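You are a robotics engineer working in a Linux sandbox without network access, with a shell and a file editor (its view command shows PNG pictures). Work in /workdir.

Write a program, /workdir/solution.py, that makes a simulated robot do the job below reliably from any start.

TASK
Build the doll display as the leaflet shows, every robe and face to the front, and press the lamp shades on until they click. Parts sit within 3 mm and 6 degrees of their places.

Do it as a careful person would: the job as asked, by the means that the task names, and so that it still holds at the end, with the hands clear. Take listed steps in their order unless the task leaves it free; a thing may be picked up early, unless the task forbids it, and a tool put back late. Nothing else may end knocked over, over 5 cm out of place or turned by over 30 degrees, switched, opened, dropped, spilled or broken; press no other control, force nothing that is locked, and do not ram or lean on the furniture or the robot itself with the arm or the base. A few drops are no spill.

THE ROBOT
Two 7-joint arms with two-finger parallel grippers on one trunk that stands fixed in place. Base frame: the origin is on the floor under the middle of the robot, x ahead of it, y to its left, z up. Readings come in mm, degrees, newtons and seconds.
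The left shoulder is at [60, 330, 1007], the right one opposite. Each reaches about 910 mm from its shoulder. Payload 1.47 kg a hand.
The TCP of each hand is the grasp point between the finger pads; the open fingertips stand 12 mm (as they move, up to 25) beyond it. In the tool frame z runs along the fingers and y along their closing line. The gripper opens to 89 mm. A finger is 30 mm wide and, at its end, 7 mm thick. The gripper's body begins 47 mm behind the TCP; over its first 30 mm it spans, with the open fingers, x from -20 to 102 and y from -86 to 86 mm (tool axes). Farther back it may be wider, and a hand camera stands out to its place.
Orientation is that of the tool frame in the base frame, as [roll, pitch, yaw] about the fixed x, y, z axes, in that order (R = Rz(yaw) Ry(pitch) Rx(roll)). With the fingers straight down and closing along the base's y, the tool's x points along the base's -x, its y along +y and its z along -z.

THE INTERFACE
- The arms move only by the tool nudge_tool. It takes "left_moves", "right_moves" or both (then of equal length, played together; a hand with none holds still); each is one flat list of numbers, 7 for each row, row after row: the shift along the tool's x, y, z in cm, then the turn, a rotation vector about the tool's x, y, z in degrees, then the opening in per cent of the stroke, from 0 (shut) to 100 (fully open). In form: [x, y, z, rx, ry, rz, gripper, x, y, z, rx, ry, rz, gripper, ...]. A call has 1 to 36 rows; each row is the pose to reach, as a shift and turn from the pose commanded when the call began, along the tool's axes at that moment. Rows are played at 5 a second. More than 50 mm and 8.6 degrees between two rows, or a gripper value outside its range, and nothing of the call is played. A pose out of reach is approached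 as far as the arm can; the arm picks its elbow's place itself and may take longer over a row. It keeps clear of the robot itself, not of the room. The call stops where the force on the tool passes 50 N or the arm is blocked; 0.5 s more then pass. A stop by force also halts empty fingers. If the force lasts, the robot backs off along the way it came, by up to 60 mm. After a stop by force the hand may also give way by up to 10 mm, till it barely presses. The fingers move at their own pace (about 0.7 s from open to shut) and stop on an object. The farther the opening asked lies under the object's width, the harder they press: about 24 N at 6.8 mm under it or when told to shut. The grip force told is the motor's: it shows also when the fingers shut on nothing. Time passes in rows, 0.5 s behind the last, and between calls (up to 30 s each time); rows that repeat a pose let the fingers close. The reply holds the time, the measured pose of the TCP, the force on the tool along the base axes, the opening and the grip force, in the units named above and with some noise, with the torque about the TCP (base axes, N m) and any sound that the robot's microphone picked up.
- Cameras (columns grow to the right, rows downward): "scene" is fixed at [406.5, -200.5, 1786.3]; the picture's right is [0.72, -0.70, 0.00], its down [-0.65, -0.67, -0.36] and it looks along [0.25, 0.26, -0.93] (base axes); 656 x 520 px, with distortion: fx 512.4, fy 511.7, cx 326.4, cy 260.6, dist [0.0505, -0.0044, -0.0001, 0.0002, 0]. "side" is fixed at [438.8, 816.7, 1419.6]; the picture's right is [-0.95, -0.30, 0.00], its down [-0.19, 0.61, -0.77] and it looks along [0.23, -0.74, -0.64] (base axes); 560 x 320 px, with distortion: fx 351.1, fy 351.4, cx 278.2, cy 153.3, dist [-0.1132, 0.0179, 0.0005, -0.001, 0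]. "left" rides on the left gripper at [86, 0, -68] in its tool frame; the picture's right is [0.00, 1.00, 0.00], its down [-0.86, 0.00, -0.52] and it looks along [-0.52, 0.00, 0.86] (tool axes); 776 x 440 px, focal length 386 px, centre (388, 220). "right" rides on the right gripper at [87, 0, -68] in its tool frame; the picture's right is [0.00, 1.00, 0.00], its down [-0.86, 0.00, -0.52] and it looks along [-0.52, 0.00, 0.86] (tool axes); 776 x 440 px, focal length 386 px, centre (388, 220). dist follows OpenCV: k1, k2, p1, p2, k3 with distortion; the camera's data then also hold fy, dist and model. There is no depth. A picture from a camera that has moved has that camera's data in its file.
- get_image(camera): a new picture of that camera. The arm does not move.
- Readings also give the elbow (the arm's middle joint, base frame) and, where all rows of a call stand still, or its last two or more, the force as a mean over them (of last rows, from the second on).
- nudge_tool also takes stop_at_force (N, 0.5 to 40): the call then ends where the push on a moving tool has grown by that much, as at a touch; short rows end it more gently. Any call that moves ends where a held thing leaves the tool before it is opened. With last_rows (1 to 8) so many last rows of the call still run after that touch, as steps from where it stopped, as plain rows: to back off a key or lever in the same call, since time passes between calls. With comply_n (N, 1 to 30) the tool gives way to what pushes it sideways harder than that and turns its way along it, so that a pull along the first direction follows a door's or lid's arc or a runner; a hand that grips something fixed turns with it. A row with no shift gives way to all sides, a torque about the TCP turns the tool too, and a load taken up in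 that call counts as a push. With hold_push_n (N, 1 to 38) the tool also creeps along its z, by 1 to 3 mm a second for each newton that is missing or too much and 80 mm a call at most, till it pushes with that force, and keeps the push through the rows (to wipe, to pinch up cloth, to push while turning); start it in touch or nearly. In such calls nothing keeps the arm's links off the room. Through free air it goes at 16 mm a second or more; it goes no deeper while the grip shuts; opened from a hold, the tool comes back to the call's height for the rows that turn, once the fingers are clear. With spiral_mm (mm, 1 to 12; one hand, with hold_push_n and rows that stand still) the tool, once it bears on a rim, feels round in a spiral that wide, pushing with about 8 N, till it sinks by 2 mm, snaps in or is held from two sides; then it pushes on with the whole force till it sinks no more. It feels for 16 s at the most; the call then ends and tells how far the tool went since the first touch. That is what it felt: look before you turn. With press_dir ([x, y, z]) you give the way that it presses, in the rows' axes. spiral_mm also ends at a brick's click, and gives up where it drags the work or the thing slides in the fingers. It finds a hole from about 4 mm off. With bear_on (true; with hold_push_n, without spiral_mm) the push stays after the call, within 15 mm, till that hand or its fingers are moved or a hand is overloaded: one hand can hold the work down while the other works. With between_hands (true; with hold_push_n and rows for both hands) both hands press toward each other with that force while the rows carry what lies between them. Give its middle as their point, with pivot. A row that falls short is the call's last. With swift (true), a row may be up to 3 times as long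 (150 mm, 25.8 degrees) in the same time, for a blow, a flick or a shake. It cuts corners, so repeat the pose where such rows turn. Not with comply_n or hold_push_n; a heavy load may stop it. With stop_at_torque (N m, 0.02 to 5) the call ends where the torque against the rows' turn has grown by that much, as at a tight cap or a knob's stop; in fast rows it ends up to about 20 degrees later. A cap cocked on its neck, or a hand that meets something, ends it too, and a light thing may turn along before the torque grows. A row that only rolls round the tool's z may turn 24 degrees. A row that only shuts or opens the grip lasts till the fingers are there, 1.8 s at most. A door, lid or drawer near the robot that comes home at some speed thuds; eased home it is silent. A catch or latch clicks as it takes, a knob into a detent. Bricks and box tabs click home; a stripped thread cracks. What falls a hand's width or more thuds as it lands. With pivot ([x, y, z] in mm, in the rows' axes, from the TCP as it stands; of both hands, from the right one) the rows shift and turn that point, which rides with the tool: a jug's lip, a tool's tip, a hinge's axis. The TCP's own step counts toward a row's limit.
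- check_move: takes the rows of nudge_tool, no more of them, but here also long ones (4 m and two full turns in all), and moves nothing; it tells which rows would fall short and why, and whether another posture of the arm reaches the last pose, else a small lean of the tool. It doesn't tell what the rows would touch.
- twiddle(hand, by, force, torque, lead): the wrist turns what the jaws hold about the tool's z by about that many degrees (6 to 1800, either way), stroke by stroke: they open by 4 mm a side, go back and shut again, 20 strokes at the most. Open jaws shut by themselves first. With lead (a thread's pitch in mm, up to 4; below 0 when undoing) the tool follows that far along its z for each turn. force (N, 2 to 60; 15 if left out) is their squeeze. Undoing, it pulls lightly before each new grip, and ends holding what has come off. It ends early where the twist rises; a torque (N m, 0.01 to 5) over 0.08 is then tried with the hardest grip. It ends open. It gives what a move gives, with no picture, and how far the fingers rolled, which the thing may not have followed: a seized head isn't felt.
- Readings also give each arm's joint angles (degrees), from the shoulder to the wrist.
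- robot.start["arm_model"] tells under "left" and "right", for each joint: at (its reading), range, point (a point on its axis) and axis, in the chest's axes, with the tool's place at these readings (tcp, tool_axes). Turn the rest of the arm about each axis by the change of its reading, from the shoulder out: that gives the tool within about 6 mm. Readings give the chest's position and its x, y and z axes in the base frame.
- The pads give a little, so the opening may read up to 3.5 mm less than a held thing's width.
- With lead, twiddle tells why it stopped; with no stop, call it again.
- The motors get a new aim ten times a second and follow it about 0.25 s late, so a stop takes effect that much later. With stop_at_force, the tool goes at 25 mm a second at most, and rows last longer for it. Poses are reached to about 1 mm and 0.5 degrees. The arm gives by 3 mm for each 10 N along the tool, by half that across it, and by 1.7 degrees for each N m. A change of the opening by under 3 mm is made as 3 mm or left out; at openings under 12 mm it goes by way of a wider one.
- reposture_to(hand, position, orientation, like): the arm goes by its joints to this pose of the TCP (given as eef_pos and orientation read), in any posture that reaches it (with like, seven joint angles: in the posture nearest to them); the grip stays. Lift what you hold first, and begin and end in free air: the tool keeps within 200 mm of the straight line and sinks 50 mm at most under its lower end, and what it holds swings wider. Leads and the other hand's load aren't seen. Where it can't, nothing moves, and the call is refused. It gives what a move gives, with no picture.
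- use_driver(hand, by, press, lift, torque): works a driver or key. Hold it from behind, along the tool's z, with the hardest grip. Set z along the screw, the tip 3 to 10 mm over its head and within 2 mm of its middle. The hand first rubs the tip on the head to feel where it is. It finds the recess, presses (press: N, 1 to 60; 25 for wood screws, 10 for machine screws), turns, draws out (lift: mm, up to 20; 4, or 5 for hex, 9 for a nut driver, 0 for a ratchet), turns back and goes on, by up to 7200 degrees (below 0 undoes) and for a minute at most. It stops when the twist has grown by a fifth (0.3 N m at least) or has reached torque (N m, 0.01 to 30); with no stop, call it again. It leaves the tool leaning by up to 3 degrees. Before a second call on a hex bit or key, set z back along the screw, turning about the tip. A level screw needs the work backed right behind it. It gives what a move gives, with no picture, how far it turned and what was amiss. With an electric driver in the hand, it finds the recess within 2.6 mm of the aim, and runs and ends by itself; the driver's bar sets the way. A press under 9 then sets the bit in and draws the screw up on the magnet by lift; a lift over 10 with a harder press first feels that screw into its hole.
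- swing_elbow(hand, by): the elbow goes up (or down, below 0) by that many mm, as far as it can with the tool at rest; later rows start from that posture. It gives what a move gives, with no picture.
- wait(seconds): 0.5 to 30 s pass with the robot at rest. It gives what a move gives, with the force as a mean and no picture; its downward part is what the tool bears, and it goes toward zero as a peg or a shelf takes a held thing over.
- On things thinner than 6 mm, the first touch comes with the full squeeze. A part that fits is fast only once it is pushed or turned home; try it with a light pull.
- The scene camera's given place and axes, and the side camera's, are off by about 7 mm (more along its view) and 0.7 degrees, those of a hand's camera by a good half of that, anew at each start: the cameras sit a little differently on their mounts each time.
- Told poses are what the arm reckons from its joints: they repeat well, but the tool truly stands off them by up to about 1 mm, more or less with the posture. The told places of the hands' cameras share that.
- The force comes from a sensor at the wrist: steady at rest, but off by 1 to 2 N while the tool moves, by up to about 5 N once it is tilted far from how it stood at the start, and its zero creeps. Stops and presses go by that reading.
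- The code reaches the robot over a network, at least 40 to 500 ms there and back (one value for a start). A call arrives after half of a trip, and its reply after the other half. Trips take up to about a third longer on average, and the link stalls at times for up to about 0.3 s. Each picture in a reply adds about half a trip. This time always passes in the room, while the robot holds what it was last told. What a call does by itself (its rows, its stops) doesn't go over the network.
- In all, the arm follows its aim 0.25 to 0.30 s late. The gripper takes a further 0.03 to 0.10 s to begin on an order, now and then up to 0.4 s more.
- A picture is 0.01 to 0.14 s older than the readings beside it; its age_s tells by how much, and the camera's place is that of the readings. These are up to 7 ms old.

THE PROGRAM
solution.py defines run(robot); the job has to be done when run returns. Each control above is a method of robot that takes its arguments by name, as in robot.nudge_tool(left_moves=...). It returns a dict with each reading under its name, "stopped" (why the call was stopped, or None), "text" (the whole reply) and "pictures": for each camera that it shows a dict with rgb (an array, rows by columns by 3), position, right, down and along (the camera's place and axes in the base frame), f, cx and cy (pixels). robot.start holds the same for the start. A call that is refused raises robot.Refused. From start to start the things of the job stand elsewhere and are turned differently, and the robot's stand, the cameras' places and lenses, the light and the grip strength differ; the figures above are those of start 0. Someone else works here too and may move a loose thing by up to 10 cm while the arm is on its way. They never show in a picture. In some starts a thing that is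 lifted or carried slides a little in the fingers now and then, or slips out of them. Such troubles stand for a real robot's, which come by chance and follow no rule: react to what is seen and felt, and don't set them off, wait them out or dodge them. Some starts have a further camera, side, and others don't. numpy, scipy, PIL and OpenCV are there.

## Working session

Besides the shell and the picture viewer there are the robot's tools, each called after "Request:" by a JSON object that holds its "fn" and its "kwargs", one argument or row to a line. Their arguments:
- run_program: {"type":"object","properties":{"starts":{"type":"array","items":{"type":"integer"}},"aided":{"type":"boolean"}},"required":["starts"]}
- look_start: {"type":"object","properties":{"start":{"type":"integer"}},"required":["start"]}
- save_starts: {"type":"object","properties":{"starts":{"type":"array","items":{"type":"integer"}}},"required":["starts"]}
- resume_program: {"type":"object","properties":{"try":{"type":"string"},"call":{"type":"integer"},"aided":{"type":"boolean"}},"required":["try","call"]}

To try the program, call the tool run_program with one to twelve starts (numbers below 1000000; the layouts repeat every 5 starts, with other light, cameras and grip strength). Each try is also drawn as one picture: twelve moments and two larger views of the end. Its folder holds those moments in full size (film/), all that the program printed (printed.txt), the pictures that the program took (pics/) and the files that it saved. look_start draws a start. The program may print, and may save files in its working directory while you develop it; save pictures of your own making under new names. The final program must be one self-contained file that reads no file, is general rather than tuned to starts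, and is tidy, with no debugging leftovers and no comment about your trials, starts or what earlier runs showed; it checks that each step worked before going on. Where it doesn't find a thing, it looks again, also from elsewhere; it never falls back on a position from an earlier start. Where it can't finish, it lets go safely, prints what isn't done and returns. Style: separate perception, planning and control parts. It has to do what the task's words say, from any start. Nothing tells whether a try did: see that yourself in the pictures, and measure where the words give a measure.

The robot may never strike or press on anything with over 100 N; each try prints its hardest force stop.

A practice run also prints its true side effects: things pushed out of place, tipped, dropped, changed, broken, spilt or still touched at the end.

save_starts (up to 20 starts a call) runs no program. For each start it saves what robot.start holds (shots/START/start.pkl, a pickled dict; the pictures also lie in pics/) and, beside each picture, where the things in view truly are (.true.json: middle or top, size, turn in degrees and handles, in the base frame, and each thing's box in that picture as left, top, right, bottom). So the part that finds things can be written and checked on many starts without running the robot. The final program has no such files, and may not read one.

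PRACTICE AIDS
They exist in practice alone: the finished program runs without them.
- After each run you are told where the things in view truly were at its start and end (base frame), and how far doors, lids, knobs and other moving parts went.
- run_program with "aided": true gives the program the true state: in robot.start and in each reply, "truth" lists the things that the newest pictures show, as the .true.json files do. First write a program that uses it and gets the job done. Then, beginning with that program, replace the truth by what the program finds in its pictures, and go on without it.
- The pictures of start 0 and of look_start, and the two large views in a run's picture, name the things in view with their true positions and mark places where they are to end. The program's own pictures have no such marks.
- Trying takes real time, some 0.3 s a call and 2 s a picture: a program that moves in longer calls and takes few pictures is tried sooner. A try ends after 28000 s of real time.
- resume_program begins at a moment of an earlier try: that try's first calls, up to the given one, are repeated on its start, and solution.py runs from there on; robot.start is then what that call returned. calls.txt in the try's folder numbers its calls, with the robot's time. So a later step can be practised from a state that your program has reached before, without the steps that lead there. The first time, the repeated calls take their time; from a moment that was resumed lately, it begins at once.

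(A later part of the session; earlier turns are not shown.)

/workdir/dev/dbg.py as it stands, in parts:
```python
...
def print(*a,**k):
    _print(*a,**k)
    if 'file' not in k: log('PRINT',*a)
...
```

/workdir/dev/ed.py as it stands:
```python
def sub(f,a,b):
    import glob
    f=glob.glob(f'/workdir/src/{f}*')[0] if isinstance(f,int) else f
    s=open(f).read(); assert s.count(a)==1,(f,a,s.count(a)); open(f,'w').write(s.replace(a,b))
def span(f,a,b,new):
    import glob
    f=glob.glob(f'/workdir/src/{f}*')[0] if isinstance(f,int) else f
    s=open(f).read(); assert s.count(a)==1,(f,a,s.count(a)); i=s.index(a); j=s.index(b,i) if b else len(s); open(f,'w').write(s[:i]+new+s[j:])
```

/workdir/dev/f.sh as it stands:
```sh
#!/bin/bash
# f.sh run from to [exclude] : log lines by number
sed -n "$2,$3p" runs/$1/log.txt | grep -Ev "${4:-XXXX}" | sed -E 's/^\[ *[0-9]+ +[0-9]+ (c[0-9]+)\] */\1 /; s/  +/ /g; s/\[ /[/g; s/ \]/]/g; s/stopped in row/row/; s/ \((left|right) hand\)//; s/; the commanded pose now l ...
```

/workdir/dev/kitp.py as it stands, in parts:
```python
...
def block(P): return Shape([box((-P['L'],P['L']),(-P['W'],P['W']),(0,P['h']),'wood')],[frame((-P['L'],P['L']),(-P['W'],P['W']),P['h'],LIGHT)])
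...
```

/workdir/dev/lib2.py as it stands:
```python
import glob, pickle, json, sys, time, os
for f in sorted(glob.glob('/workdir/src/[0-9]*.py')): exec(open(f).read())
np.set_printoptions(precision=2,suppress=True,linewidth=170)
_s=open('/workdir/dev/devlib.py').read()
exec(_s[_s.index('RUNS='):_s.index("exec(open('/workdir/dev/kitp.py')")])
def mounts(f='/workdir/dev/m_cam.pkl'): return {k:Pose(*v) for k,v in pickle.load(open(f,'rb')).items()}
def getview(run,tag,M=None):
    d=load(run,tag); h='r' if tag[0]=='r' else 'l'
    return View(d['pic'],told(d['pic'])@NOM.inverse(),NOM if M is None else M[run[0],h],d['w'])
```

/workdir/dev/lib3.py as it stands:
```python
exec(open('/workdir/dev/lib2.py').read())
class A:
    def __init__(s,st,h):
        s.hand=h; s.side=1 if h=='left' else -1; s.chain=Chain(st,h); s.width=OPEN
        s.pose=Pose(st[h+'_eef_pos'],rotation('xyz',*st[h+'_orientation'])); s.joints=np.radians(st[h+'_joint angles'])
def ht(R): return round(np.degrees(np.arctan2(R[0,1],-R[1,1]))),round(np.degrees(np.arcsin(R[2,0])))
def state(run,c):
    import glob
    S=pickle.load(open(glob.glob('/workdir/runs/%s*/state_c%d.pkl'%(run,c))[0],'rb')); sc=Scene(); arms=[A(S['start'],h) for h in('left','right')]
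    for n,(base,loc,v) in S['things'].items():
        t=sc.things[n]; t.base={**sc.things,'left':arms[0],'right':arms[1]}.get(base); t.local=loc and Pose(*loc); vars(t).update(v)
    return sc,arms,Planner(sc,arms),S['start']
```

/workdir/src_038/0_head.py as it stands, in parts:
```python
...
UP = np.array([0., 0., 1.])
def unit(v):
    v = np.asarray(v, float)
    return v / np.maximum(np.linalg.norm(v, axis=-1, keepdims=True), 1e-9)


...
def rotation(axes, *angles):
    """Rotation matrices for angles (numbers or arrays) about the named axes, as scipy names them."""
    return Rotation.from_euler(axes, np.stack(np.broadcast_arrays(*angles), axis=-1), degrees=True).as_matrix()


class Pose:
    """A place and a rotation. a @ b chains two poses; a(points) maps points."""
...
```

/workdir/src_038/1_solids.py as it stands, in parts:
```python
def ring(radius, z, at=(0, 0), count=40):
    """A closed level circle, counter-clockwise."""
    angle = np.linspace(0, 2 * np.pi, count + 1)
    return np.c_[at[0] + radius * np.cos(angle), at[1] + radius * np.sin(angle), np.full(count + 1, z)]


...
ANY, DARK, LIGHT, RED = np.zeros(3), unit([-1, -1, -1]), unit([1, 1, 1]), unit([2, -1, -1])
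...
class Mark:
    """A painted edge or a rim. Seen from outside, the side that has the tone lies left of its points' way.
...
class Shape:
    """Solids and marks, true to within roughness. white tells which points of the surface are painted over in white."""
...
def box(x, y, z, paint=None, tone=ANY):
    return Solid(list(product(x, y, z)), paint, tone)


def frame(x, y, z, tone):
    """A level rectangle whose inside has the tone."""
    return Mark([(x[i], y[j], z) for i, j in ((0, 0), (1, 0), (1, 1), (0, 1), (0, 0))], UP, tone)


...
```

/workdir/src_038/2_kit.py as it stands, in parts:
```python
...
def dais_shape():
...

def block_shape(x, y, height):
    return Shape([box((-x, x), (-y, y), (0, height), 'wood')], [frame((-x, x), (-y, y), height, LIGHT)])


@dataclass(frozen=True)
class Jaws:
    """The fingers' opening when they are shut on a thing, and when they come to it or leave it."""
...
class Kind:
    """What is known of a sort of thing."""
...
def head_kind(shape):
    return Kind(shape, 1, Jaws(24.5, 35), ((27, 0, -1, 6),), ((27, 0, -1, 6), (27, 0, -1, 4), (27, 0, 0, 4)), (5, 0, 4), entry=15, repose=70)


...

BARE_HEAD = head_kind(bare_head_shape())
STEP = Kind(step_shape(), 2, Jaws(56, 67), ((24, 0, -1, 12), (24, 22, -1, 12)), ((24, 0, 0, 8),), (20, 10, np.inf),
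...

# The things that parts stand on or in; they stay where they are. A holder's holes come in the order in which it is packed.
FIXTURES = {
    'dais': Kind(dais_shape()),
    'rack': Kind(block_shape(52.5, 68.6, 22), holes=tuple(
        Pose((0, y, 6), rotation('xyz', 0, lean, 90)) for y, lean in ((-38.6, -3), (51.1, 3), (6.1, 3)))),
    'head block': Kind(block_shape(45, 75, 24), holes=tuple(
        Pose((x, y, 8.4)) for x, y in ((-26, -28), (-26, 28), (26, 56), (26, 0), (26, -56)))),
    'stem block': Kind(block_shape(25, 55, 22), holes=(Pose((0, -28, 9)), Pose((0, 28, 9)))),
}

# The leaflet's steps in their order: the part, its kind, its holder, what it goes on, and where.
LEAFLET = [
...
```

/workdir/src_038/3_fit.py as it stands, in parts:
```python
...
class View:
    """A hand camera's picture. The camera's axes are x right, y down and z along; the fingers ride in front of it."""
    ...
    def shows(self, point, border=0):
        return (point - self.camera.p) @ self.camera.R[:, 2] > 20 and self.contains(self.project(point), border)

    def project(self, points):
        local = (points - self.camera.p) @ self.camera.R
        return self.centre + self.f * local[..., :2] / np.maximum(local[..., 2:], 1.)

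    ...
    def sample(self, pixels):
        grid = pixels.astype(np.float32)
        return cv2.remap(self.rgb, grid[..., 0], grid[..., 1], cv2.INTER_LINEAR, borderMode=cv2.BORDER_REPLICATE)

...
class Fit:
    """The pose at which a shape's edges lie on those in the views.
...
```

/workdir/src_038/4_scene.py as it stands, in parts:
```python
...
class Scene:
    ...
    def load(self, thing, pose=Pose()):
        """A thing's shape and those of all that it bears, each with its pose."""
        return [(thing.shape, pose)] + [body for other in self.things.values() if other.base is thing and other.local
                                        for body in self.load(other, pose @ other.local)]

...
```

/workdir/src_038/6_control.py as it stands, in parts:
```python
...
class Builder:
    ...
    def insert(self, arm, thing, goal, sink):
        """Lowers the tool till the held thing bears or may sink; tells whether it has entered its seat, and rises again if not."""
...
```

View /tmp/a.png

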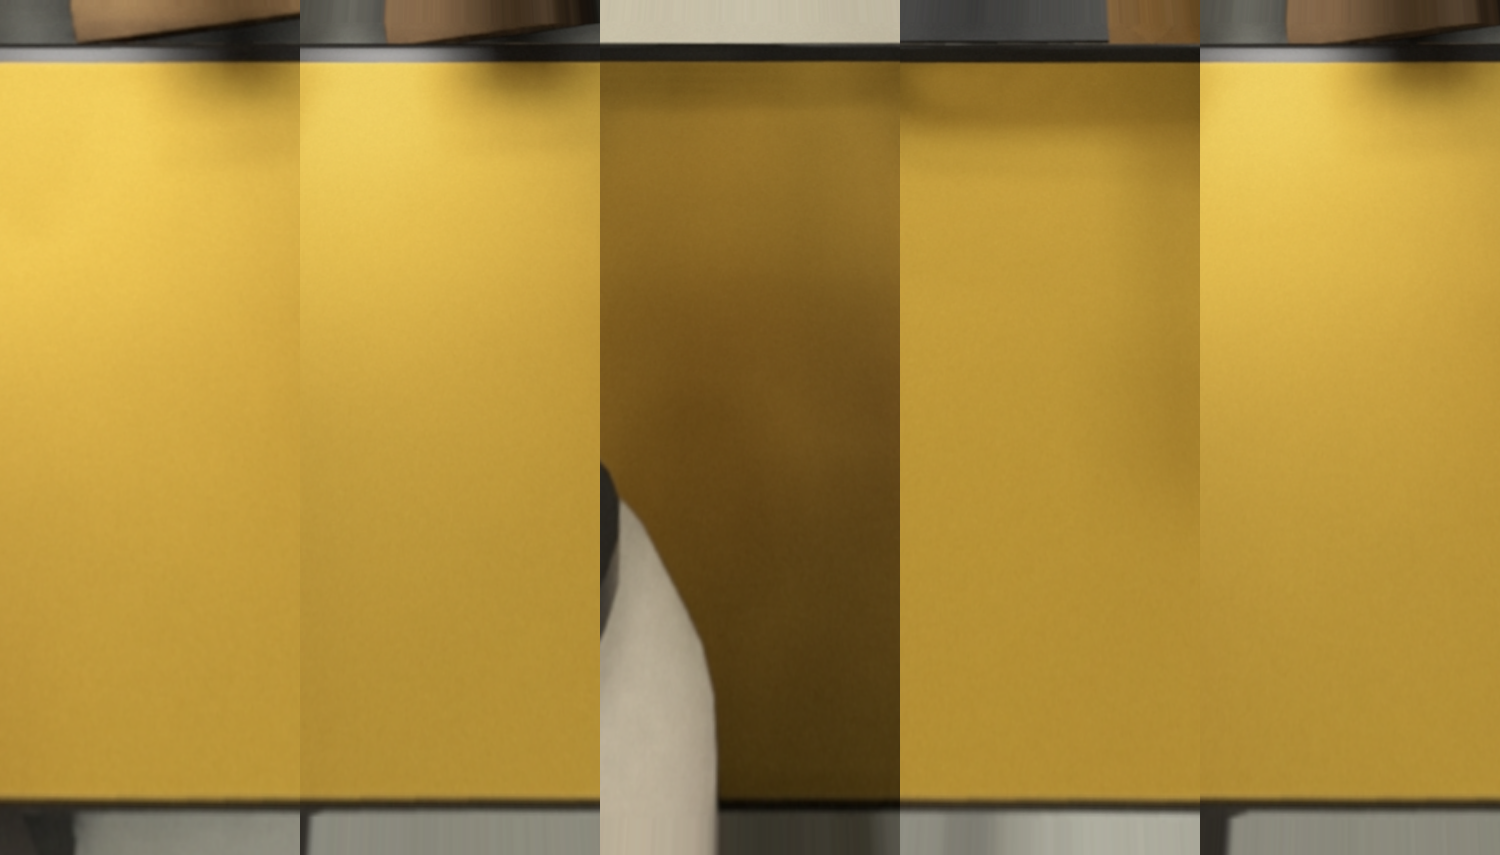

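```bash
cd /workdir && n=$(grep -n "DROP middle leaf" runs/038_start61/log.txt | cut -d: -f1); echo $n; grep -n "plan middle leaf\|PRINT\|DROP" runs/038_start61/log.txt | sed -E 's/\[ *[0-9]+ +[0-9]+ (c[0-9]+)\] */\1 /; s/  +/ /g' | cut -c1-150 | awk -F: -v n=$n '$1>=n-3' | head -12
```

```text
603
602:c743 plan middle leaf left (-86,35) (2,40) dais [798.2 51.8 753. ] -177.5 grip [ -3.6 -0. 162.8] [180. -34.9 180. ] 
603:c745 DROP middle leaf at [757.7 49.9 904.6]
604:c746 PRINT middle leaf : dropped
650:c872 plan middle leaf left (-109,-35) (-86,55) rack [706. 305.7 746. ] -85.8 grip [-17.5 0. 138.2] [180. -55. 0.] 
659:c885 plan middle leaf left (-109,-35) (-86,55) rack [706. 305.7 746. ] -85.8 grip [-17.7 -0.2 138.3] [-179.9 -55. -0.4] 
663:c888 plan middle leaf left (-86,55) (-88,55) rack [707.8 284. 746. ] -87.3 grip [-17.9 0. 138.4] [-179.9 -55.3 -0.5] 
667:c892 plan middle leaf left (-88,55) (-87,55) rack [707.5 284.2 746. ] -87.0 grip [-17.9 0.1 138.4] [-179.9 -55.1 -0.5] 
671:c895 plan middle leaf left (-87,55) (-87,55) rack [707.5 284.2 746. ] -87.0 grip [-17.9 0.1 138.4] [-179.9 -55.1 -0.5] 
675:c898 plan middle leaf left (-87,55) (-86,55) rack [707.3 284.3 746. ] -85.9 grip [-17.9 0.1 138.4] [-179.9 -55.1 -0.5] 
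679:c902 plan middle leaf left (-86,55) (-86,55) rack [707.3 284.2 746. ] -85.9 grip [-17.9 0.2 138.4] [-180. -55.1 -0.4] 
683:c905 plan middle leaf left (-86,55) (-86,55) rack [707.3 284.2 746. ] -85.9 grip [-17.9 0.2 138.4] [-180. -55.1 -0.4] 
687:c908 plan middle leaf left (-87,55) (-86,55) rack [707.3 284.6 746. ] -85.8 grip [-17.9 0.2 138.4] [-180. -55.1 -0.4] 
```

```bash
cd /workdir && W=230 dev/f.sh 038_start60 826 862 "find |fit .* \[[0-9]+, "
```

```text
c1254 inserted, tool-goal [-0.1 -0.5 -0.8] F [-1.1 0.6 0.]
c1255 fingers 35 w35.3 [664.9 129.7 829.7] F [-1.2 0.3 -0.6]
c1257 look 267 l [665.4 130.1 865.3] (-29,50) w35.3 ag40
c1257 fit left bare head [267] OK 0.76/87 d [-0.1 -0.3 0.] [0.1 -0.1 -0.1] at [671.9 124.5 783.3] [0.3 -0.5 -2.4] TRUE d[-0.7 0.6] foot 784 yaw -3 tilt 0
c1257 PLACED left bare head seated True turn -0.2
c1257 ===== right bare head 1
c1257 plan right bare head right (32,45) (43,45) green body [666.8 4.6 784.] -2.3 grip [-4.6 -4.6 46.2] [180. -45. 45.] 
c1264 look 268 r [741.8 -242.9 829.] (32,45) w35.6 ag94
c1264 fit right bare head [268] OK 0.78/87 d [0.2 0.2 -0.] [-0. 0. -0.] at [747.4 -239.7 748.4] [-0. 0. -12.7] TRUE d[-0.4 0.7] foot 748 yaw -13 tilt 0
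c1267 look 269 r [742.5 -242.5 794.7] (32,45) w35.6 ag95
c1267 fit right bare head [269] OK 0.83/117 d [0.2 -0. -0.] [0. 0. -0.] at [747.6 -239.7 748.4] [0. 0. -12.7] TRUE d[-0.6 0.7] foot 748 yaw -13 tilt 0
c1269 fingers 0 w25.1 [742.4 -242.9 794.7] F [-0.5 -1.2 -0.6]
c1270 lifted [-0.4 -1.2 -1.1]
c1271 look 270 r [742.2 -243.3 817.3] (32,45) w25.1 ag94
c1271 fit right bare head held [270] OK 0.90/112 d [0.5 0.6 0.1] [1.4 -1. 1.4] at [747.9 -239.5 771.1] [1.4 -1. -11.3] TRUE d[-0.4 1.] foot 771 yaw -13 tilt 0
c1273 DROP right bare head at [684.8 -155.8 788.7]
c1274 PRINT right bare head : dropped
c1275 fingers 35 w35.3 [450. 400.1 1079.6] F [-0.6 0.1 -0.4]
c1276 nudge l 2 {saf8} [450. 400.1 1079.6] F [-0.6 0.1 -0.5] w35.3 
c1277 fingers 8.0 w8.1 [679.8 -160.1 834.9] F [-0.6 -1. -0.5]
c1278 nudge r 9 {saf8} [679.1 -159.7 869.4] F [-0.8 -1. -0.7] w8.1 
c1285 look 271 l [537. 360.4 1040.8] (-20,31) w88.3 ag109
c1289 look 272 l [634.9 345.5 1024.2] (-10,45) w88.3 ag42
c1292 look 273 l [480.9 297.2 999.1] (-30,52) w88.3 ag83
c1296 look 274 l [510.6 118.3 1040.4] (-35,31) w88.3 ag97
c1299 look 275 l [693.7 42.9 997.4] (-85,35) w88.3 ag73
c1304 look 276 l [579.1 86.5 982.3] (-15,55) w88.3 ag31
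c1309 look 277 r [534.4 -364.4 1034.8] (20,31) w88.7 ag107
c1313 look 278 r [633.8 -349.7 1017.2] (10,45) w88.7 ag39
c1316 look 279 r [481.6 -299.7 992.8] (30,52) w88.7 ag82
c1320 look 280 r [510. -123.1 1035.7] (35,31) w88.7 ag96
c1323 look 281 r [696.2 -45.1 992.1] (85,35) w88.7 ag72
c1328 look 282 r [578.7 -89.2 976.2] (15,55) w88.7 ag25
c1336 look 283 l [598.6 83. 879.5] (0,60) w88.3 ag90
c1343 look 284 l [676.8 174.1 915.7] (-75,55) w88.3 ag104
c1347 look 285 l [683.5 83.3 1034.7] (0,25) w88.3 ag90
c1352 look 286 l [656.5 3. 888.] (60,55) w88.3 ag42
```

```bash
cd /workdir && W=260 dev/f.sh 038_start60 863 915 "find |fit .* \[[0-9]+, "; W=200 dev/f.sh 038_start61 636 665 
```

```text
c1360 look 287 r [581.4 -157.5 874.3] (0,60) w88.7 ag71
c1367 look 288 r [662.3 -246.6 882.8] (75,55) w88.7 ag105
c1371 look 289 r [662.3 -158.3 914.1] (0,25) w88.7 ag89
c1378 look 290 r [636.6 -76.9 882.4] (-60,55) w88.7 ag84
c1378 ===== right bare head 2
c1378 plan right bare head right (-61,71) (-29,0) green body [666.1 5.9 784.] -2.3 grip [8. -4.1 45.1] [180. 0. -27.] 
c1381 look 291 r [693.1 -176.7 894.6] (-62,71) w34.7 ag88
c1381 fit right bare head [291] OK 0.95/61 d [-0.5 -0.5 -0.2] [-0.5 0.9 3.7] at [712.3 -211.4 766.5] [-53.7 -55.1 -2.8] TRUE d[0.1 1.] foot 751 yaw -53 tilt 71
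c1384 look 292 r [693.2 -176.7 790.3] (-61,71) w34.7 ag85
c1384 fit right bare head [292] OK 0.80/107 d [0.2 0.1 0.2] [-0.4 -0.4 -5.6] at [712.5 -211.3 766.6] [-49.2 -59.7 -8.7] TRUE d[-0.2 0.8] foot 751 yaw -53 tilt 71
c1386 fingers 0 w23.2 [693.5 -176.5 790.7] F [0. -0.2 -2.7]
c1387 lifted [0. -0.3 -3.3]
c1388 look 293 r [693.8 -176.6 813.] (-63,71) w23.2 ag84
c1388 fit right bare head held [293] OK 0.76/81 d [-0.2 0.1 0.3] [0.2 -0.3 -0.] at [712.6 -211.4 789.2] [-49.3 -59.8 -8.4] TRUE d[-0.2 0.9] foot 774 yaw -53 tilt 71
c1391 look 294 r [637.2 20. 1009.4] (-28,0) w23.2 ag1
c1391 fit right bare head held [294] OK 0.75/80 d [0.1 0. 0.1] [0.1 -0.2 -0.] at [629.3 24.6 964.1] [0.4 -1. -2.2] TRUE d[0.1 0.5] foot 964 yaw -4 tilt 1
c1391 fit green body [294] OK 0.90/94 d [-0. -0.3 -0.] [0. 0. 0.1] at [666.1 5.6 760.] [0. 0. -2.1] TRUE d[0.9 0.4] foot 760 yaw -1 tilt 0
c1392 SWING WITH LOAD
c1393 check: right hand would fall short: row 4, 5 (row 4: the arm is stretched; short by 12.0 mm and 0.0 degrees; no clear posture reaches the last pose from here; it does with the tool turned by [27.0, -14.0, 0.0] degrees about the base axes)
c1394 check: right hand would fall short: row 4, 5 (row 4: the arm is stretched; short by 18.0 mm and 0.0 degrees; no clear posture reaches the last pose from here; it does with the tool turned by [27.0, -14.0, 0.0] degrees about the base axes)
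c1395 check: right hand would fall short: row 7, 8 (row 7: the arm is stretched; short by 10.0 mm and 0.0 degrees; no clear posture reaches the last pose from here; it does with the tool turned by [27.0, -14.0, 0.0] degrees about the base axes)
c1395 PRINT right bare head : the hand found no way
c1396 fingers 88.8 w88.3 [450.1 399.9 1080.] F [-0.5 0.2 -0.4]
c1397 nudge l 2 {saf8} [450.1 399.9 1080.] F [-0.6 0. -0.5] w88.3 
c1398 SWING WITH LOAD
c1402 look 295 l [555.4 398.7 1040.5] (0,31) w88.3 ag98
c1406 look 296 l [655.5 359.8 1023.8] (10,45) w88.3 ag36
c1410 look 297 l [485.4 301.5 999.3] (-10,52) w88.3 ag61
c1414 look 298 l [525.7 157.7 1040.8] (-15,31) w88.3 ag98
c1417 look 299 l [696.8 87.6 997.4] (-65,35) w88.3 ag89
c1422 look 300 l [594.8 85.7 982.6] (5,55) w88.3 ag73
c1427 look 301 l [598.3 83.3 879.3] (0,60) w88.3 ag87
c1434 look 302 l [677.1 174.2 915.7] (-75,55) w88.3 ag104
c1438 look 303 l [684.1 83.3 1034.2] (0,25) w88.3 ag89
c1443 look 304 l [655.8 2.7 888.2] (60,55) w88.3 ag41
c820 fit right bare head [178, 182, 177, 179] OK 0.92/160 d [0.2 0.4 -1.] [0. 0. -0.] at [747.1 -267.3 747.4] [0. 0. -13.3] TRUE d[0.9 -0.7] foot 748 yaw -13 tilt 0
c820 fit green tree [172, 171, 173, 185] OK 0.84/274 d [0. -0. 0.] [0. 0. -0.1] at [722.6 450.8 740.] [0. 0. -30.8] 
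c820 fit pink tree [172, 173, 171, 174] OK 0.88/277 d [-0. -0.3 1.] [0. -0. -0.] at [595.9 386.8 741.] [0. -0. -17.4] 
c828 look 187 r [517.4 -420.7 871.6] (0,60) w88.8 ag78
c835 look 188 r [598.6 -511.2 880.] (75,55) w88.8 ag92
c842 look 189 r [597. -421.1 912.2] (0,25) w88.8 ag65
c849 look 190 r [572.8 -337.6 879.8] (-60,55) w88.8 ag110
c849 find right leaf True [699.1 -419. 742.4] [-34.6 -89.6 34.8]
c857 look 191 l [443.6 16.7 877.7] (0,60) w88.8 ag102
c864 look 192 l [521.3 112.9 886.3] (-75,55) w88.8 ag107
c868 look 193 l [526.7 17.1 917.7] (0,25) w88.8 ag87
c872 look 194 l [506.2 -64.3 886.3] (60,55) w88.8 ag71
c872 find middle leaf True [574.7 93.6 743.4] [-54.6 89.8 -163.4]
c872 ===== middle leaf 2
c872 plan middle leaf left (-109,-35) (-86,55) rack [706. 305.7 746.] -85.8 grip [-17.5 0. 138.2] [180. -55. 0.] 
c878 look 195 l [529.7 -36.3 781.2] (-109,-35) w88.8 ag78
c878 fit middle leaf [195] OK 0.99/554 d [0.3 0.5 -0.5] [0.1 0.2 0.2] at [575. 94.1 742.8] [161.8 89.9 52.8] TRUE d[-0.8 -0.8] foot 740 yaw -109 tilt 90
c881 look 196 l [530.2 -36.8 760.] (-109,-35) w88.8 ag77
c881 fit middle leaf [196] OK 0.92/526 d [0.1 -0.3 0.2] [0. -0. 0.] at [575. 93.7 743.] [152.1 89.9 43.1] TRUE d[-0.9 -0.4] foot 740 yaw -109 tilt 90
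c883 fingers 0 w86.0 [529.8 -37. 760.6] F [-0.1 1.1 -0.2]
c884 lifted [-0.4 1.1 -1.]
c885 look 197 l [530.2 -36.8 782.5] (-109,-35) w86.0 ag77
c885 fit middle leaf held [197] OK 0.82/473 d [-0.4 -0.4 0.2] [-0.1 -0. 0.1] at [575. 93.5 765.1] [128.6 89.8 19.7] TRUE d[-0.9 0.8] foot 762 yaw -109 tilt 90
c885 plan middle leaf left (-109,-35) (-86,55) rack [706. 305.7 746.] -85.8 grip [-17.7 -0.2 138.3] [-179.9 -55. -0.4] 
c888 look 198 l [702.4 363.3 912.2] (-86,55) w86.0 ag71
c888 fit middle leaf held [198] OK 0.83/471 d [-0.3 0.5 -0.2] [-0. 0.3 0.] at [703. 345.9 773.7] [-0.3 0.2 -85.6] TRUE d[-0.4 -0.7] foot 774 yaw -86 tilt 0
c888 fit rack [198] OK 0.70/158 d [1.6 -21.7 -2.1] [0. -0.1 -1.4] at [708.1 277.9 737.9] [0. -0.1 2.7] 
c888 plan middle leaf left (-86,55) (-88,55) rack [707.8 284. 746.] -87.3 grip [-17.9 0. 138.4] [-179.9 -55.3 -0.5] 
c892 look 199 l [707.1 301.8 904.4] (-88,55) w86.0 ag78
c892 fit middle leaf held [199] OK 0.91/519 d [-0. -0.5 0.] [0. -0.2 -0.] at [708. 283.2 766.1] [0.1 -0.3 -87.5] TRUE d[-0.9 -0.6] foot 766 yaw -88 tilt 1
```

```bash
cd /workdir && OMP_NUM_THREADS=1 python3 dev/show.py 038_start61 198,199 1 2; grep -E "fit (left leaf|rack)" runs/038_start61/log.txt | sed -E 's/^\[ *[0-9]+ +[0-9]+ (c[0-9]+)\] */\1 /; s/  +/ /g' | cut -c1-170 | head -12
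```

```text
c400 fit rack [86, 89, 75, 88] OK 0.84/654 d [-0.4 0.5 -0.1] [ 0. -0. -0.] at [706.2 299.3 739.9] [ 0. -0. 4.2] 
c400 fit left leaf [75, 86, 74, 76] OK 0.85/472 d [ 0.1 0.2 -0. ] [0. 0.3 0.1] at [702.5 350.4 746. ] [ 0. 3.2 94.3] TRUE d[-0.2 -0.7] foot 746 yaw 94 tilt 3
c603 fit rack [121, 124, 122, 125] OK 0.81/547 d [-0.1 -0.5 -0.2] [ 0. -0. -0.] at [706.4 299.2 739.8] [ 0. -0. 4.2] 
c603 fit left leaf [121, 120, 122, 123] OK 0.89/619 d [-0.1 0.2 -0.1] [-0. 0.2 0. ] at [702.6 350.3 745.9] [ 0. 3.3 94.4] TRUE d[-0.2 -0.8] foot 746 yaw 94 tilt 3
c697 fit left leaf [160] OK 0.97/329 d [ 0.1 0.2 -0. ] [-0. -0.5 -0. ] at [702.9 351.2 746. ] [-0. 2.8 94.3] TRUE d[-0.6 -1. ] foot 746 yaw 94 tilt 3
c700 fit left leaf [161] OK 0.87/425 d [-0.4 -0.1 0. ] [-0. -0.1 0.1] at [702.5 351. 746. ] [ 0. 2.8 94.4] TRUE d[-0.2 -0.8] foot 746 yaw 94 tilt 3
c704 fit left leaf held [162] OK 0.90/492 d [ 0.2 -1. -0.1] [ 0. 0.3 -0.2] at [702.2 351.7 768.1] [ 0.1 -0.1 94.2] TRUE d[-0.3 -0.5] foot 768 yaw 94 tilt 0
c708 fit left leaf held [163] OK 0.89/486 d [-0. -0.1 -0.2] [ 0. 0. -0.1] at [752.5 139.1 904.7] [ 0. -0.2 -177.8] TRUE d[-0.8 -0.1] foot 905 yaw -178 tilt 0
c712 fit left leaf held [164] OK 0.84/459 d [ 0.2 -0. -0.1] [0. 0.1 0. ] at [793.2 141.5 766.1] [ 0.1 -0.1 -177.8] TRUE d[-0.3 -0.5] foot 767 yaw -178 tilt 0
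c717 fit left leaf [165] OK 0.72/237 d [-0. -0. 0.] [-0. -2.4 -0.2] at [794.1 141.7 745.5] [ -0. -2.3 -177.6] TRUE d[-1.1 0.3] foot 746 yaw -178 tilt 3
c723 fit left leaf [166] OK 0.91/177 d [-0. 0. 0.] [-0. -0.1 0. ] at [794.1 141.7 746. ] [0. 2.2 2.4] TRUE d[-1. 0.2] foot 746 yaw -178 tilt 3
c730 fit left leaf [167] OK 0.75/240 d [-0. 0. 0.] [-0. -0.1 -0. ] at [794.1 141.7 746. ] [-0. -0.1 2.4] TRUE d[-0.9 -0.7] foot 746 yaw -178 tilt 0
```

View /tmp/a.png

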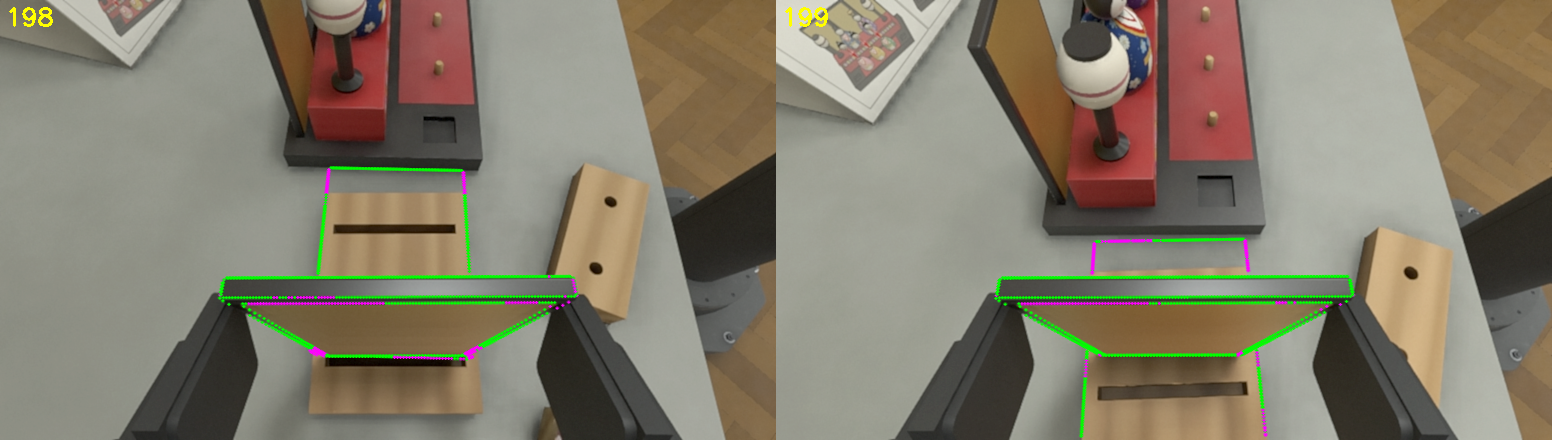

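```bash
cd /workdir && cat > dev/r2.py <<'P'
exec(open('/workdir/dev/lib3.py').read())
def gv(run,n):
    d=pickle.load(open(glob.glob('/workdir/runs/%s*/v%03d.pkl'%(run,n))[0],'rb'))
    return View(d['pic'],Pose(*d['tool']),Pose(*d['mount']),d['w']),d
rows=[]
for name,h,X,Y in (('rack',22,60,78),('stem block',22,60,78),('head block',24,60,85)):
  ims=[]
  for run in ('038_start60','038_start62','038_start59'):
    best=[]
    fs=sorted(glob.glob('/workdir/runs/%s/v*.pkl'%run))[-130:]
    for f in fs[::2]:
        v,d=gv(run,int(f[-7:-4])); pose=Pose(*d['state'][name][:2]); c=pose([0,0,h])
        if v.shows(c,120) and v.project(c)[1]<230 and v.width>80: best.append((np.linalg.norm(v.camera.p-c)/unit(v.camera.p-c)[2]**2,v,pose,f))
    if not best: continue
    _,v,pose,f=min(best,key=lambda b:b[0]); sh=FIXTURES[name].shape
    ft=Fit(sh,pose,[v],[1.5,1.5,.1,.05,.05,.5]); pose=ft.pose; print(name,f,ft.score)
    y,x=np.meshgrid(np.arange(85,-85,-.34),np.arange(X,-X,-.34))
    im=v.sample(v.project(pose(np.dstack([x,y,0*x+h]))))[...,::-1].astype(np.uint8).copy()
    for k in range(-80,81,10): im[:8,int((85-k)/.34)]=(0,255,255)
    for k in range(-50,51,10): im[int((X-k)/.34),:8]=(0,255,255)
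    ims.append(im)
    if name=='rack':
        g=im.astype(float).mean(2); 
        p=g[120:230].mean(0); t=(np.median(p)+p.min())/2; e=np.flatnonzero(np.diff(p<t)); print(' y',85-.34*(e+.5))
        c=int((85-6.1)/.34); p=g[:,c-3:c+4].mean(1); e=np.flatnonzero(np.diff(p<t)); print(' x',X-.34*(e+.5))
  rows.append(np.hstack(ims+[0*ims[0]]*(3-len(ims))))
cv2.imwrite('/tmp/a.png',np.vstack(rows))
P
OMP_NUM_THREADS=1 python3 dev/r2.py; sed -n 1,143p src/1_solids.py | grep -n "def \|class \|^[A-Z]" 
```

```text
rack /workdir/runs/038_start60/v324.pkl 0.6409156885282024
 y [ 54.23  47.43   9.01   2.55 -35.53 -42.67]
 x [ 43.85 -43.53]
rack /workdir/runs/038_start62/v367.pkl 0.6824342434848978
 y [ 84.15  81.09  54.23  47.09   9.35   2.21 -35.19 -42.67 -74.63]
 x [ 43.85 -43.87 -53.39 -53.73]
rack /workdir/runs/038_start59/v372.pkl 0.5340987954066853
 y [42.67 35.53 -2.21 -9.35]
 x [-52.37]
stem block /workdir/runs/038_start60/v242.pkl 0.9622641509433962
stem block /workdir/runs/038_start59/v368.pkl 0.8247092345232091
head block /workdir/runs/038_start60/v290.pkl 0.8790560471976401
head block /workdir/runs/038_start62/v359.pkl 0.9216417910447762
head block /workdir/runs/038_start59/v272.pkl 0.772189349112426
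1:def ring(radius, z, at=(0, 0), count=40):
7:FACINGS = unit(np.concatenate([ring(np.cos(e), np.sin(e), count=16)[:-1] for e in np.radians([-60, -30, 0, 15, 30, 60])]
9:ANY, DARK, LIGHT, RED = np.zeros(3), unit([-1, -1, -1]), unit([1, 1, 1]), unit([2, -1, -1])
12:class Solid:
15:    def __init__(self, points, paint=None, tone=ANY):
24:    def distance(self, points):
27:    def crossing(self, origins, ways, grow=0.):
33:    def surface(self, spacing):
42:class Mark:
48:    def __init__(self, points, normals, tone, grazing=0.25):
53:class Shape:
56:    def __init__(self, solids, marks=(), white=None, roughness=0.45):
63:    def distance(self, points):
66:    def hides(self, pose, eye, points, grow=0., own=None):
89:    def spots(self):
102:def assembly(bodies):
109:def lathe(profile, paint=None, tone=ANY, at=(0, 0), count=40):
113:def arc(radius, z, rise, start=-87, end=87):
118:def box(x, y, z, paint=None, tone=ANY):
122:def frame(x, y, z, tone):
127:def lacquered(x, y, z, tone):
136:def motif(radius, z, rise, half, tone):
```

View /tmp/a.png

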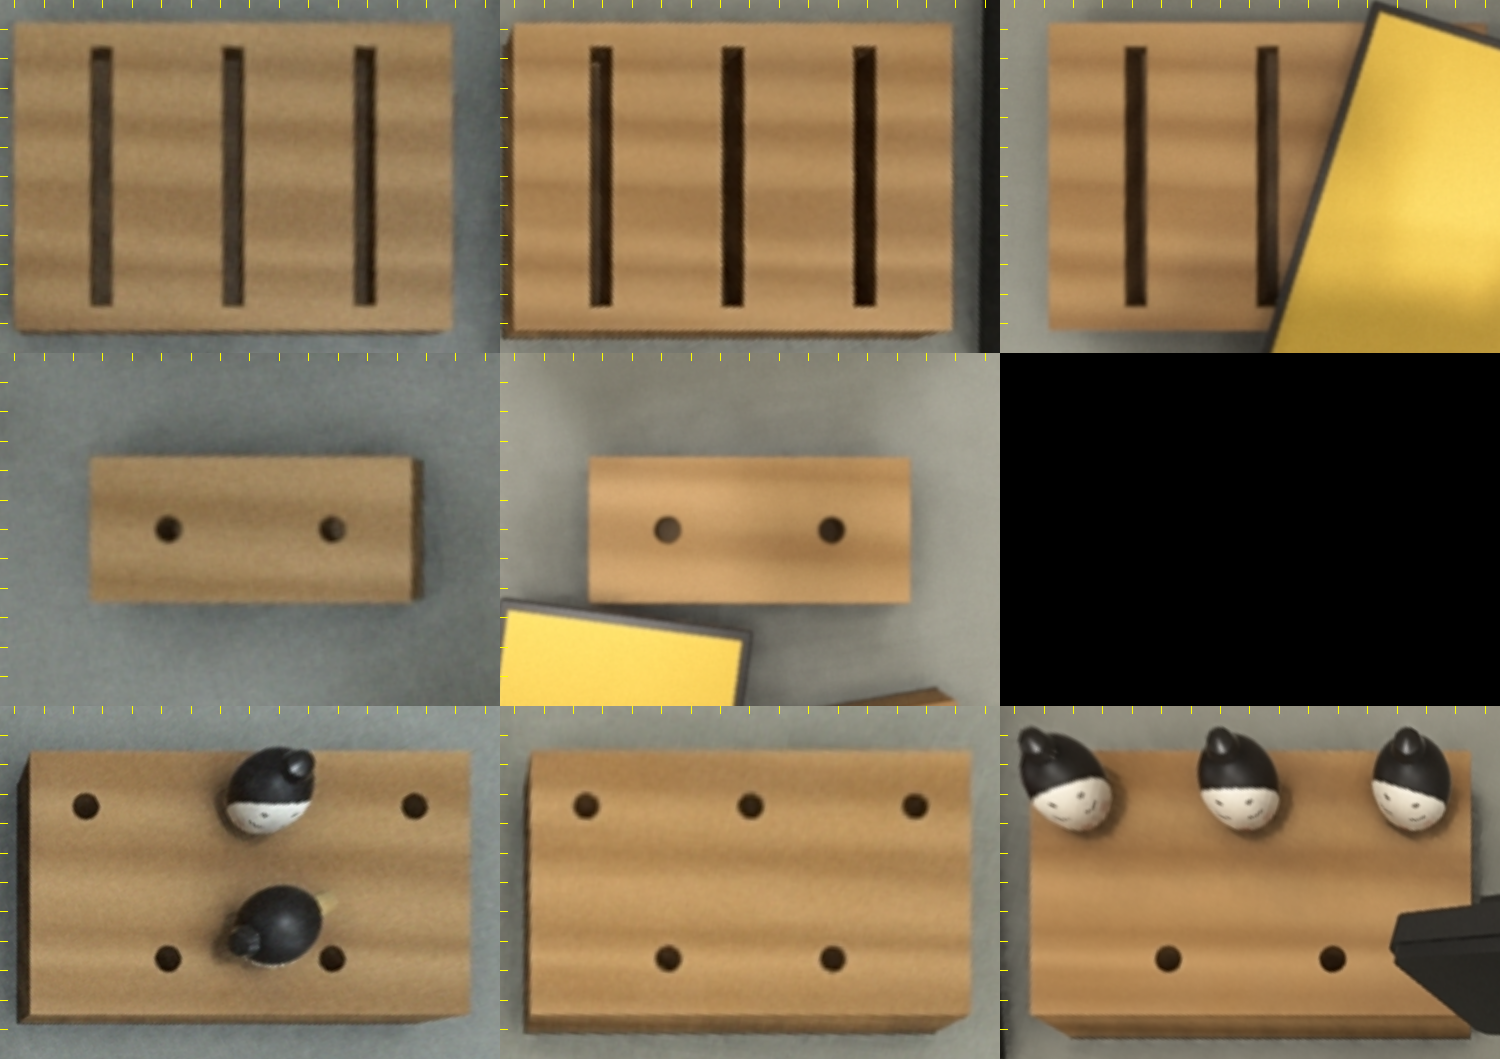

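```bash
cd /workdir && grep -l "left the tool" runs/*/printed.txt runs/*/log.txt 2>/dev/null | sort -u | head -20; for r in $(grep -l "left the tool" runs/0[0-3]*/log.txt); do grep -B4 "left the tool" $r | grep -v PRINT | sed -E 's/^\[ *[0-9]+ +([0-9]+) (c[0-9]+)\] */\1 \2 /; s/  +/ /g' | cut -c1-130 | head -5; echo "-- $r"; done | head -50; sed -n 42,62p src/1_solids.py; sed -n 118,126p src/1_solids.py; cat dev/ed.py
```

```text
runs/008_start0/printed.txt
runs/036_start44/log.txt
runs/036_start51/log.txt
runs/037_start57/log.txt
runs/037_start57/printed.txt
runs/039_start66/printed.txt
782 c508 fingers 0 w25.3 [ 740.2 -246.1 794.1] F [-0.4 0.9 -1.6]
785 c509 lifted [ 0. 1. -1.8]
785 c510 look 123 r [ 739.8 -246.6 817.5] (-14,45) w25.3 ag78
785 c510 fit right bare head held [123] OK 0.90/113 d [0.4 0.2 0.5] [ 0.1 -0.5 -0.1] at [ 746.5 -248.3 772.3] [ 0.1 -0.5 -13.8] TR
788 c512 nudge r 14 {} [ 689.1 -116.2 836.9] F [ 0.2 0.5 -2. ] w0.0 stopped in row 8 (right hand): the held thing left the tool
-- runs/036_start44/log.txt
671 c390 fingers 0 w42.9 [ 810.8 -263.6 769.4] F [-1.2 1.3 1. ]
674 c391 lifted [-0.9 1.4 -1.1]
674 c392 look 91 r [ 810.2 -263.3 788.2] (3,40) w42.9 ag83
674 c392 fit pink body held [91] OK 0.88/229 d [0.4 0.2 0.3] [-0.4 -0.2 -0.3] at [ 814.1 -263.3 759.1] [-0.3 -0.1 12.1] TRUE d[-0.
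677 c394 nudge r 23 {} [ 752.9 -213. 836.7] F [-1.2 1.1 -1.2] w0.0 stopped in row 5 (right hand): the held thing left the tool
-- runs/036_start51/log.txt
189 c117 fingers 0 w49.6 [ 550.4 -257.6 768.8] F [ 0.2 0.5 -0.1]
192 c118 lifted [ 0. 0.4 -0.7]
192 c119 look 27 r [ 550.4 -257.7 787.7] (19,45) w49.6 ag74
192 c119 fit purple body held [27] OK 0.88/227 d [0.2 0. 0.1] [ 0.1 -0.5 -0. ] at [ 555.2 -256.2 759. ] [ 0.1 -0.5 0.8] TRUE d[-0.
197 c122 nudge r 17 {} [717.1 10.4 849.5] F [ 0. 0.6 -0.3] w31.9 stopped in row 17 (right hand): the held thing left the tool
-- runs/037_start57/log.txt
class Mark:
    """A painted edge or a rim. Seen from outside, the side that has the tone lies left of its points' way.

    It shows where the sine of the viewing angle is over grazing.
    """

    def __init__(self, points, normals, tone, grazing=0.25):
        self.points, self.tone, self.grazing = np.asarray(points, float), tone, grazing
        self.normals = np.broadcast_to(unit(normals), self.points.shape)


class Shape:
    """Solids and marks, true to within roughness. white tells which points of the surface are painted over in white."""

    def __init__(self, solids, marks=(), white=None, roughness=0.45):
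        self.solids, self.marks, self.white, self.roughness = list(solids), list(marks), white, roughness
        self.points = np.concatenate([piece.points for piece in self.solids + self.marks])
        self.centre = (self.points.min(0) + self.points.max(0)) / 2
        self.radius = np.linalg.norm(self.points - self.centre, axis=1).max()
        self.height = self.points[:, 2].max()

def box(x, y, z, paint=None, tone=ANY):
    return Solid(list(product(x, y, z)), paint, tone)


def frame(x, y, z, tone):
    """A level rectangle whose inside has the tone."""
    return Mark([(x[i], y[j], z) for i, j in ((0, 0), (1, 0), (1, 1), (0, 1), (0, 0))], UP, tone)


def sub(f,a,b):
    import glob
    f=glob.glob(f'/workdir/src/{f}*')[0] if isinstance(f,int) else f
    s=open(f).read(); assert s.count(a)==1,(f,a,s.count(a)); open(f,'w').write(s.replace(a,b))
def span(f,a,b,new):
    import glob
    f=glob.glob(f'/workdir/src/{f}*')[0] if isinstance(f,int) else f
    s=open(f).read(); assert s.count(a)==1,(f,a,s.count(a)); i=s.index(a); j=s.index(b,i) if b else len(s); open(f,'w').write(s[:i]+new+s[j:])
```

```bash
cd /workdir && python3 - <<'P'
import sys; sys.path.insert(0,'dev')
from ed import *
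# holders
span(2,"def block_shape(x, y, height):","@dataclass(frozen=True)\nclass Jaws","")
sub(2,"BARE_HEAD = head_kind(","""def holder_kind(x, y, height, mouth, holes):
    \"\"\"A wooden block. Its holes come in the order in which it is packed.\"\"\"
    mouths = [Mark(mouth + (*hole.p[:2], height), UP, DARK) for hole in holes]
    return Kind(Shape([box((-x, x), (-y, y), (0, height), 'wood')], [frame((-x, x), (-y, y), height, unit([1, 0.3, -0.3]))] + mouths), holes=holes)


BARE_HEAD = head_kind(""")
span(2,"# The things that parts stand on or in;","# The leaflet's steps","""# The things that parts stand on or in; they stay where they are.
FIXTURES = {
    'dais': Kind(dais_shape()),
    'rack': holder_kind(52.5, 74.7, 22, frame((-43.8, 43.8), (-3.5, 3.5), 0, DARK).points,
                        [Pose((0, y, 6), rotation('xyz', 0, lean, 90)) for y, lean in ((-44.7, -3), (45, 3), (0, 3))]),
    'head block': holder_kind(45, 75, 24, ring(4.5, 0, count=20),
                              [Pose((x, y, 8.4)) for x, y in ((-26, -28), (-26, 28), (26, 56), (26, 0), (26, -56))]),
    'stem block': holder_kind(25, 55, 22, ring(4.6, 0, count=20), [Pose((0, -28, 9)), Pose((0, 28, 9))]),
}

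""")
P
cat dev/t4.py; cat dev/u3.py
```

```text
# survey on saved tours; compare with truth
__name__='x'; exec(open('/workdir/dev/show.py').read())
def truth_of(V):
    L=[]
    for v in V:
        T=v.d['truth']; T=T.get('things') if isinstance(T,dict) else T
        L+=T or []
    return L
for run in sys.argv[1:]:
    V=[vload(run,n) for n in range(1,13)]; sc=Scene(); t0=time.time(); T=truth_of(V); M={}
    _m=sc.merit
    def merit(thing,*a): r=_m(thing,*a); M.setdefault(thing.name,[]).append(r[0]); return r
    sc.merit=merit; out=[]
    for t in sc.things.values():
        ok=sc.find(t,V)
        if not ok: out.append(t.name+' MISSING'); continue
        key={'hatted':'hatted','crowned':'crowned'}.get(t.name.split()[0],t.name.split()[-1]); c=t.pose(t.shape.centre)
        L=[x for x in T if key in x['name'] and np.linalg.norm(np.array(x['centre'])-c)<25]
        if L:
            d=np.linalg.norm(np.array(L[0]['centre'][:2])-c[:2]); y=0 if t.kind.symmetry==SPINS else wrap(L[0]['yaw']+90-t.pose.yaw,360/t.kind.symmetry)
            if d>(5 if t.kind is LEAF else 2) or (abs(y)>6 and 'head' not in t.name) or not t.seated: out.append('%s d%.1f yaw%.0f %s'%(t.name,d,y,t.seated))
    low=sorted((max(v),k) for k,v in M.items())[:3]; second=max((sorted(v)[-2],k) for k,v in M.items() if len(v)>1 and not sc.things[k].holder and k not in('left shade','dais'))
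    print(run,'%.0fs'%(time.time()-t0),out,' low:',['%s %.2f'%(k,v) for v,k in low],'2nd %.2f %s'%second,flush=True)
# offline: random lying poses along the carry, multi-step plans
exec(open('/workdir/dev/lib3.py').read())
import re
def starts(run):
    out={}
    for l in open('/workdir/runs/%s/log.txt'%run):
        m=re.search(r'c(\d+)\] ===== (.*) 1$',l)
        if m: out.setdefault(m.group(2),int(m.group(1)))
    return out
rng=np.random.default_rng(int(sys.argv[3]) if len(sys.argv)>3 else 0)
def tilts(n):
    if 'hatted' in n: return [68,87,100]
    if 'crowned' in n: return [68,95]
    if 'head' in n: return [68,68,118]
    if 'shade' in n: return [90,90,180]
    if 'leaf' in n: return [90]
    return [{'body':87,'stem':93,'tree':83}[n.split()[-1]]]
stat={}
for k in range(int(sys.argv[2])):
    run='036_start%d'%rng.choice([45,47,48,49,43,50,52]); S=starts(run)
    n=rng.choice([n for n in S if re.search(sys.argv[1],n) and n!='step'])
    sc,arms,pl,st=state(run,S[n]); t=sc.things[n]; T=Terrain(sc.bodies(t))
    for _ in range(200):
        R=rotation('ZYZ',rng.uniform(0,360),rng.choice(tilts(n)),0 if 'leaf' in n else rng.uniform(0,360))
        u=rng.uniform(); c=t.pose.p*u+t.home.p*(1-u)+rng.normal(size=3)*40; c[2]=0
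        P=Pose(c-R@t.shape.centre*(1,1,0)+UP*(TABLE-(t.shape.points@R[2]).min()),R); pts=P(np.r_[t.shape.points,t.shape.spots[0]])
        H=T.maps[1][T.cells(pts)]
        if 520<c[0]<850 and np.ptp(H)<1.5 and H.max()<765: P=P.shifted((H.max()-TABLE)*UP); break
    else: continue
    t.put(P,None); line='%s %s at %s top->%d tilt %d:'%(run[-2:],n,c[:2].astype(int),np.degrees(np.arctan2(R[1,2],R[0,2])),P.tilt); t0=time.time(); ok=False
    for j in range(8):
        tr=pl.transfer(t)
        if tr is None: 
            cl=P(t.shape.points); gap=min((o.distance(p.inverse()(cl)).min(),i) for i,(o,p) in enumerate(sc.bodies(t)))
            line+=' NONE gap %.0f %s'%(gap[0],[(j.shut,len(g),int(m.max(initial=-99).clip(-99))) for j,g,m in pl.holds(t,T)]); pickle.dump((run,S[n],n,t.pose.p,t.pose.R),open('/tmp/none%s_%d.pkl'%(sys.argv[3],k),'wb')); line+=' k%d'%k; break
        if tr.jaws!=t.kind.jaws: line+=' P%d'%tr.jaws.shut
        a,b=t.pose@tr.grip,tr.target@tr.grip
        f=tr.arm.chain.follow(tr.posture,b)
        line+=' %s%s>%s%s%s'%(tr.arm.hand[0],ht(a.R),ht(b.R),'' if f is not None else '*',(tr.base.name[:6] if tr.base else 'lie' if tr.target.tilt>30 else 'tab'))
        P=tr.target.shifted(-tr.sink*UP)
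        if P.tilt>30 and 'head' in n:
            R=P.R; d=min(t.pose.tilt,100 if 'bare' not in n else 68)-70; ax=unit(np.cross(UP,R[:,2])); P=P.turned(d*ax,P(27*UP))
        t.put(P,tr.base)
        if tr.base is t.support and abs(t.turn)<3: ok=True; break
    stat.setdefault(n.split()[-1],[]).append(ok)
    if not ok or len(sys.argv)>4: print(line.replace(', ',','),'%.0fs'%(time.time()-t0),flush=True)
print({k:'%d/%d'%(sum(v),len(v)) for k,v in stat.items()})
```

```bash
cd /workdir && export OMP_NUM_THREADS=1 && sed -i "s|    print(run,'%.0fs'|    out.append(' '.join('%.2f'%max(M[k]) for k in FIXTURES)+' rack yaw %d'%sc.things['rack'].pose.yaw)\n    print(run,'%.0fs'|" dev/t4.py && (python3 dev/t4.py 036_start43 036_start44 036_start45 036_start46 036_start47 > /tmp/o1 & python3 dev/t4.py 036_start48 036_start49 036_start50 036_start51 036_start52 > /tmp/o2; wait; cat /tmp/o1 /tmp/o2)
```

```text
036_start43 46s ['0.93 0.90 0.88 0.99 rack yaw -12']  low: ['hatted head 0.86', 'head block 0.88', 'middle bare head 0.88'] 2nd 0.99 stem block
036_start44 48s ['0.95 0.89 0.88 0.99 rack yaw 1']  low: ['hatted head 0.83', 'head block 0.88', 'left bare head 0.89'] 2nd 0.99 stem block
036_start45 44s ['0.92 0.89 0.88 0.99 rack yaw -1']  low: ['hatted head 0.88', 'head block 0.88', 'rack 0.89'] 2nd 0.99 stem block
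036_start46 45s ['0.94 0.83 0.87 0.98 rack yaw 4']  low: ['pink tree 0.80', 'left leaf 0.80', 'right leaf 0.81'] 2nd 0.98 stem block
036_start47 46s ['0.94 0.87 0.88 1.00 rack yaw 0']  low: ['green tree 0.82', 'hatted head 0.86', 'rack 0.87'] 2nd 1.00 stem block
036_start48 45s ['0.92 0.87 0.88 0.97 rack yaw -12']  low: ['hatted head 0.82', 'pink tree 0.84', 'left bare head 0.86'] 2nd 0.97 stem block
036_start49 47s ['0.94 0.86 0.87 0.99 rack yaw 1']  low: ['hatted head 0.81', 'rack 0.86', 'left leaf 0.86'] 2nd 0.98 stem block
036_start50 44s ['0.89 0.81 0.85 0.98 rack yaw -1']  low: ['middle leaf 0.77', 'right leaf 0.79', 'rack 0.81'] 2nd 0.98 stem block
036_start51 44s ['0.95 0.90 0.85 0.98 rack yaw 4']  low: ['hatted head 0.80', 'left bare head 0.84', 'head block 0.85'] 2nd 0.98 stem block
036_start52 45s ['0.95 0.87 0.89 1.00 rack yaw 0']  low: ['green tree 0.79', 'rack 0.87', 'hatted head 0.88'] 2nd 1.00 stem block
```

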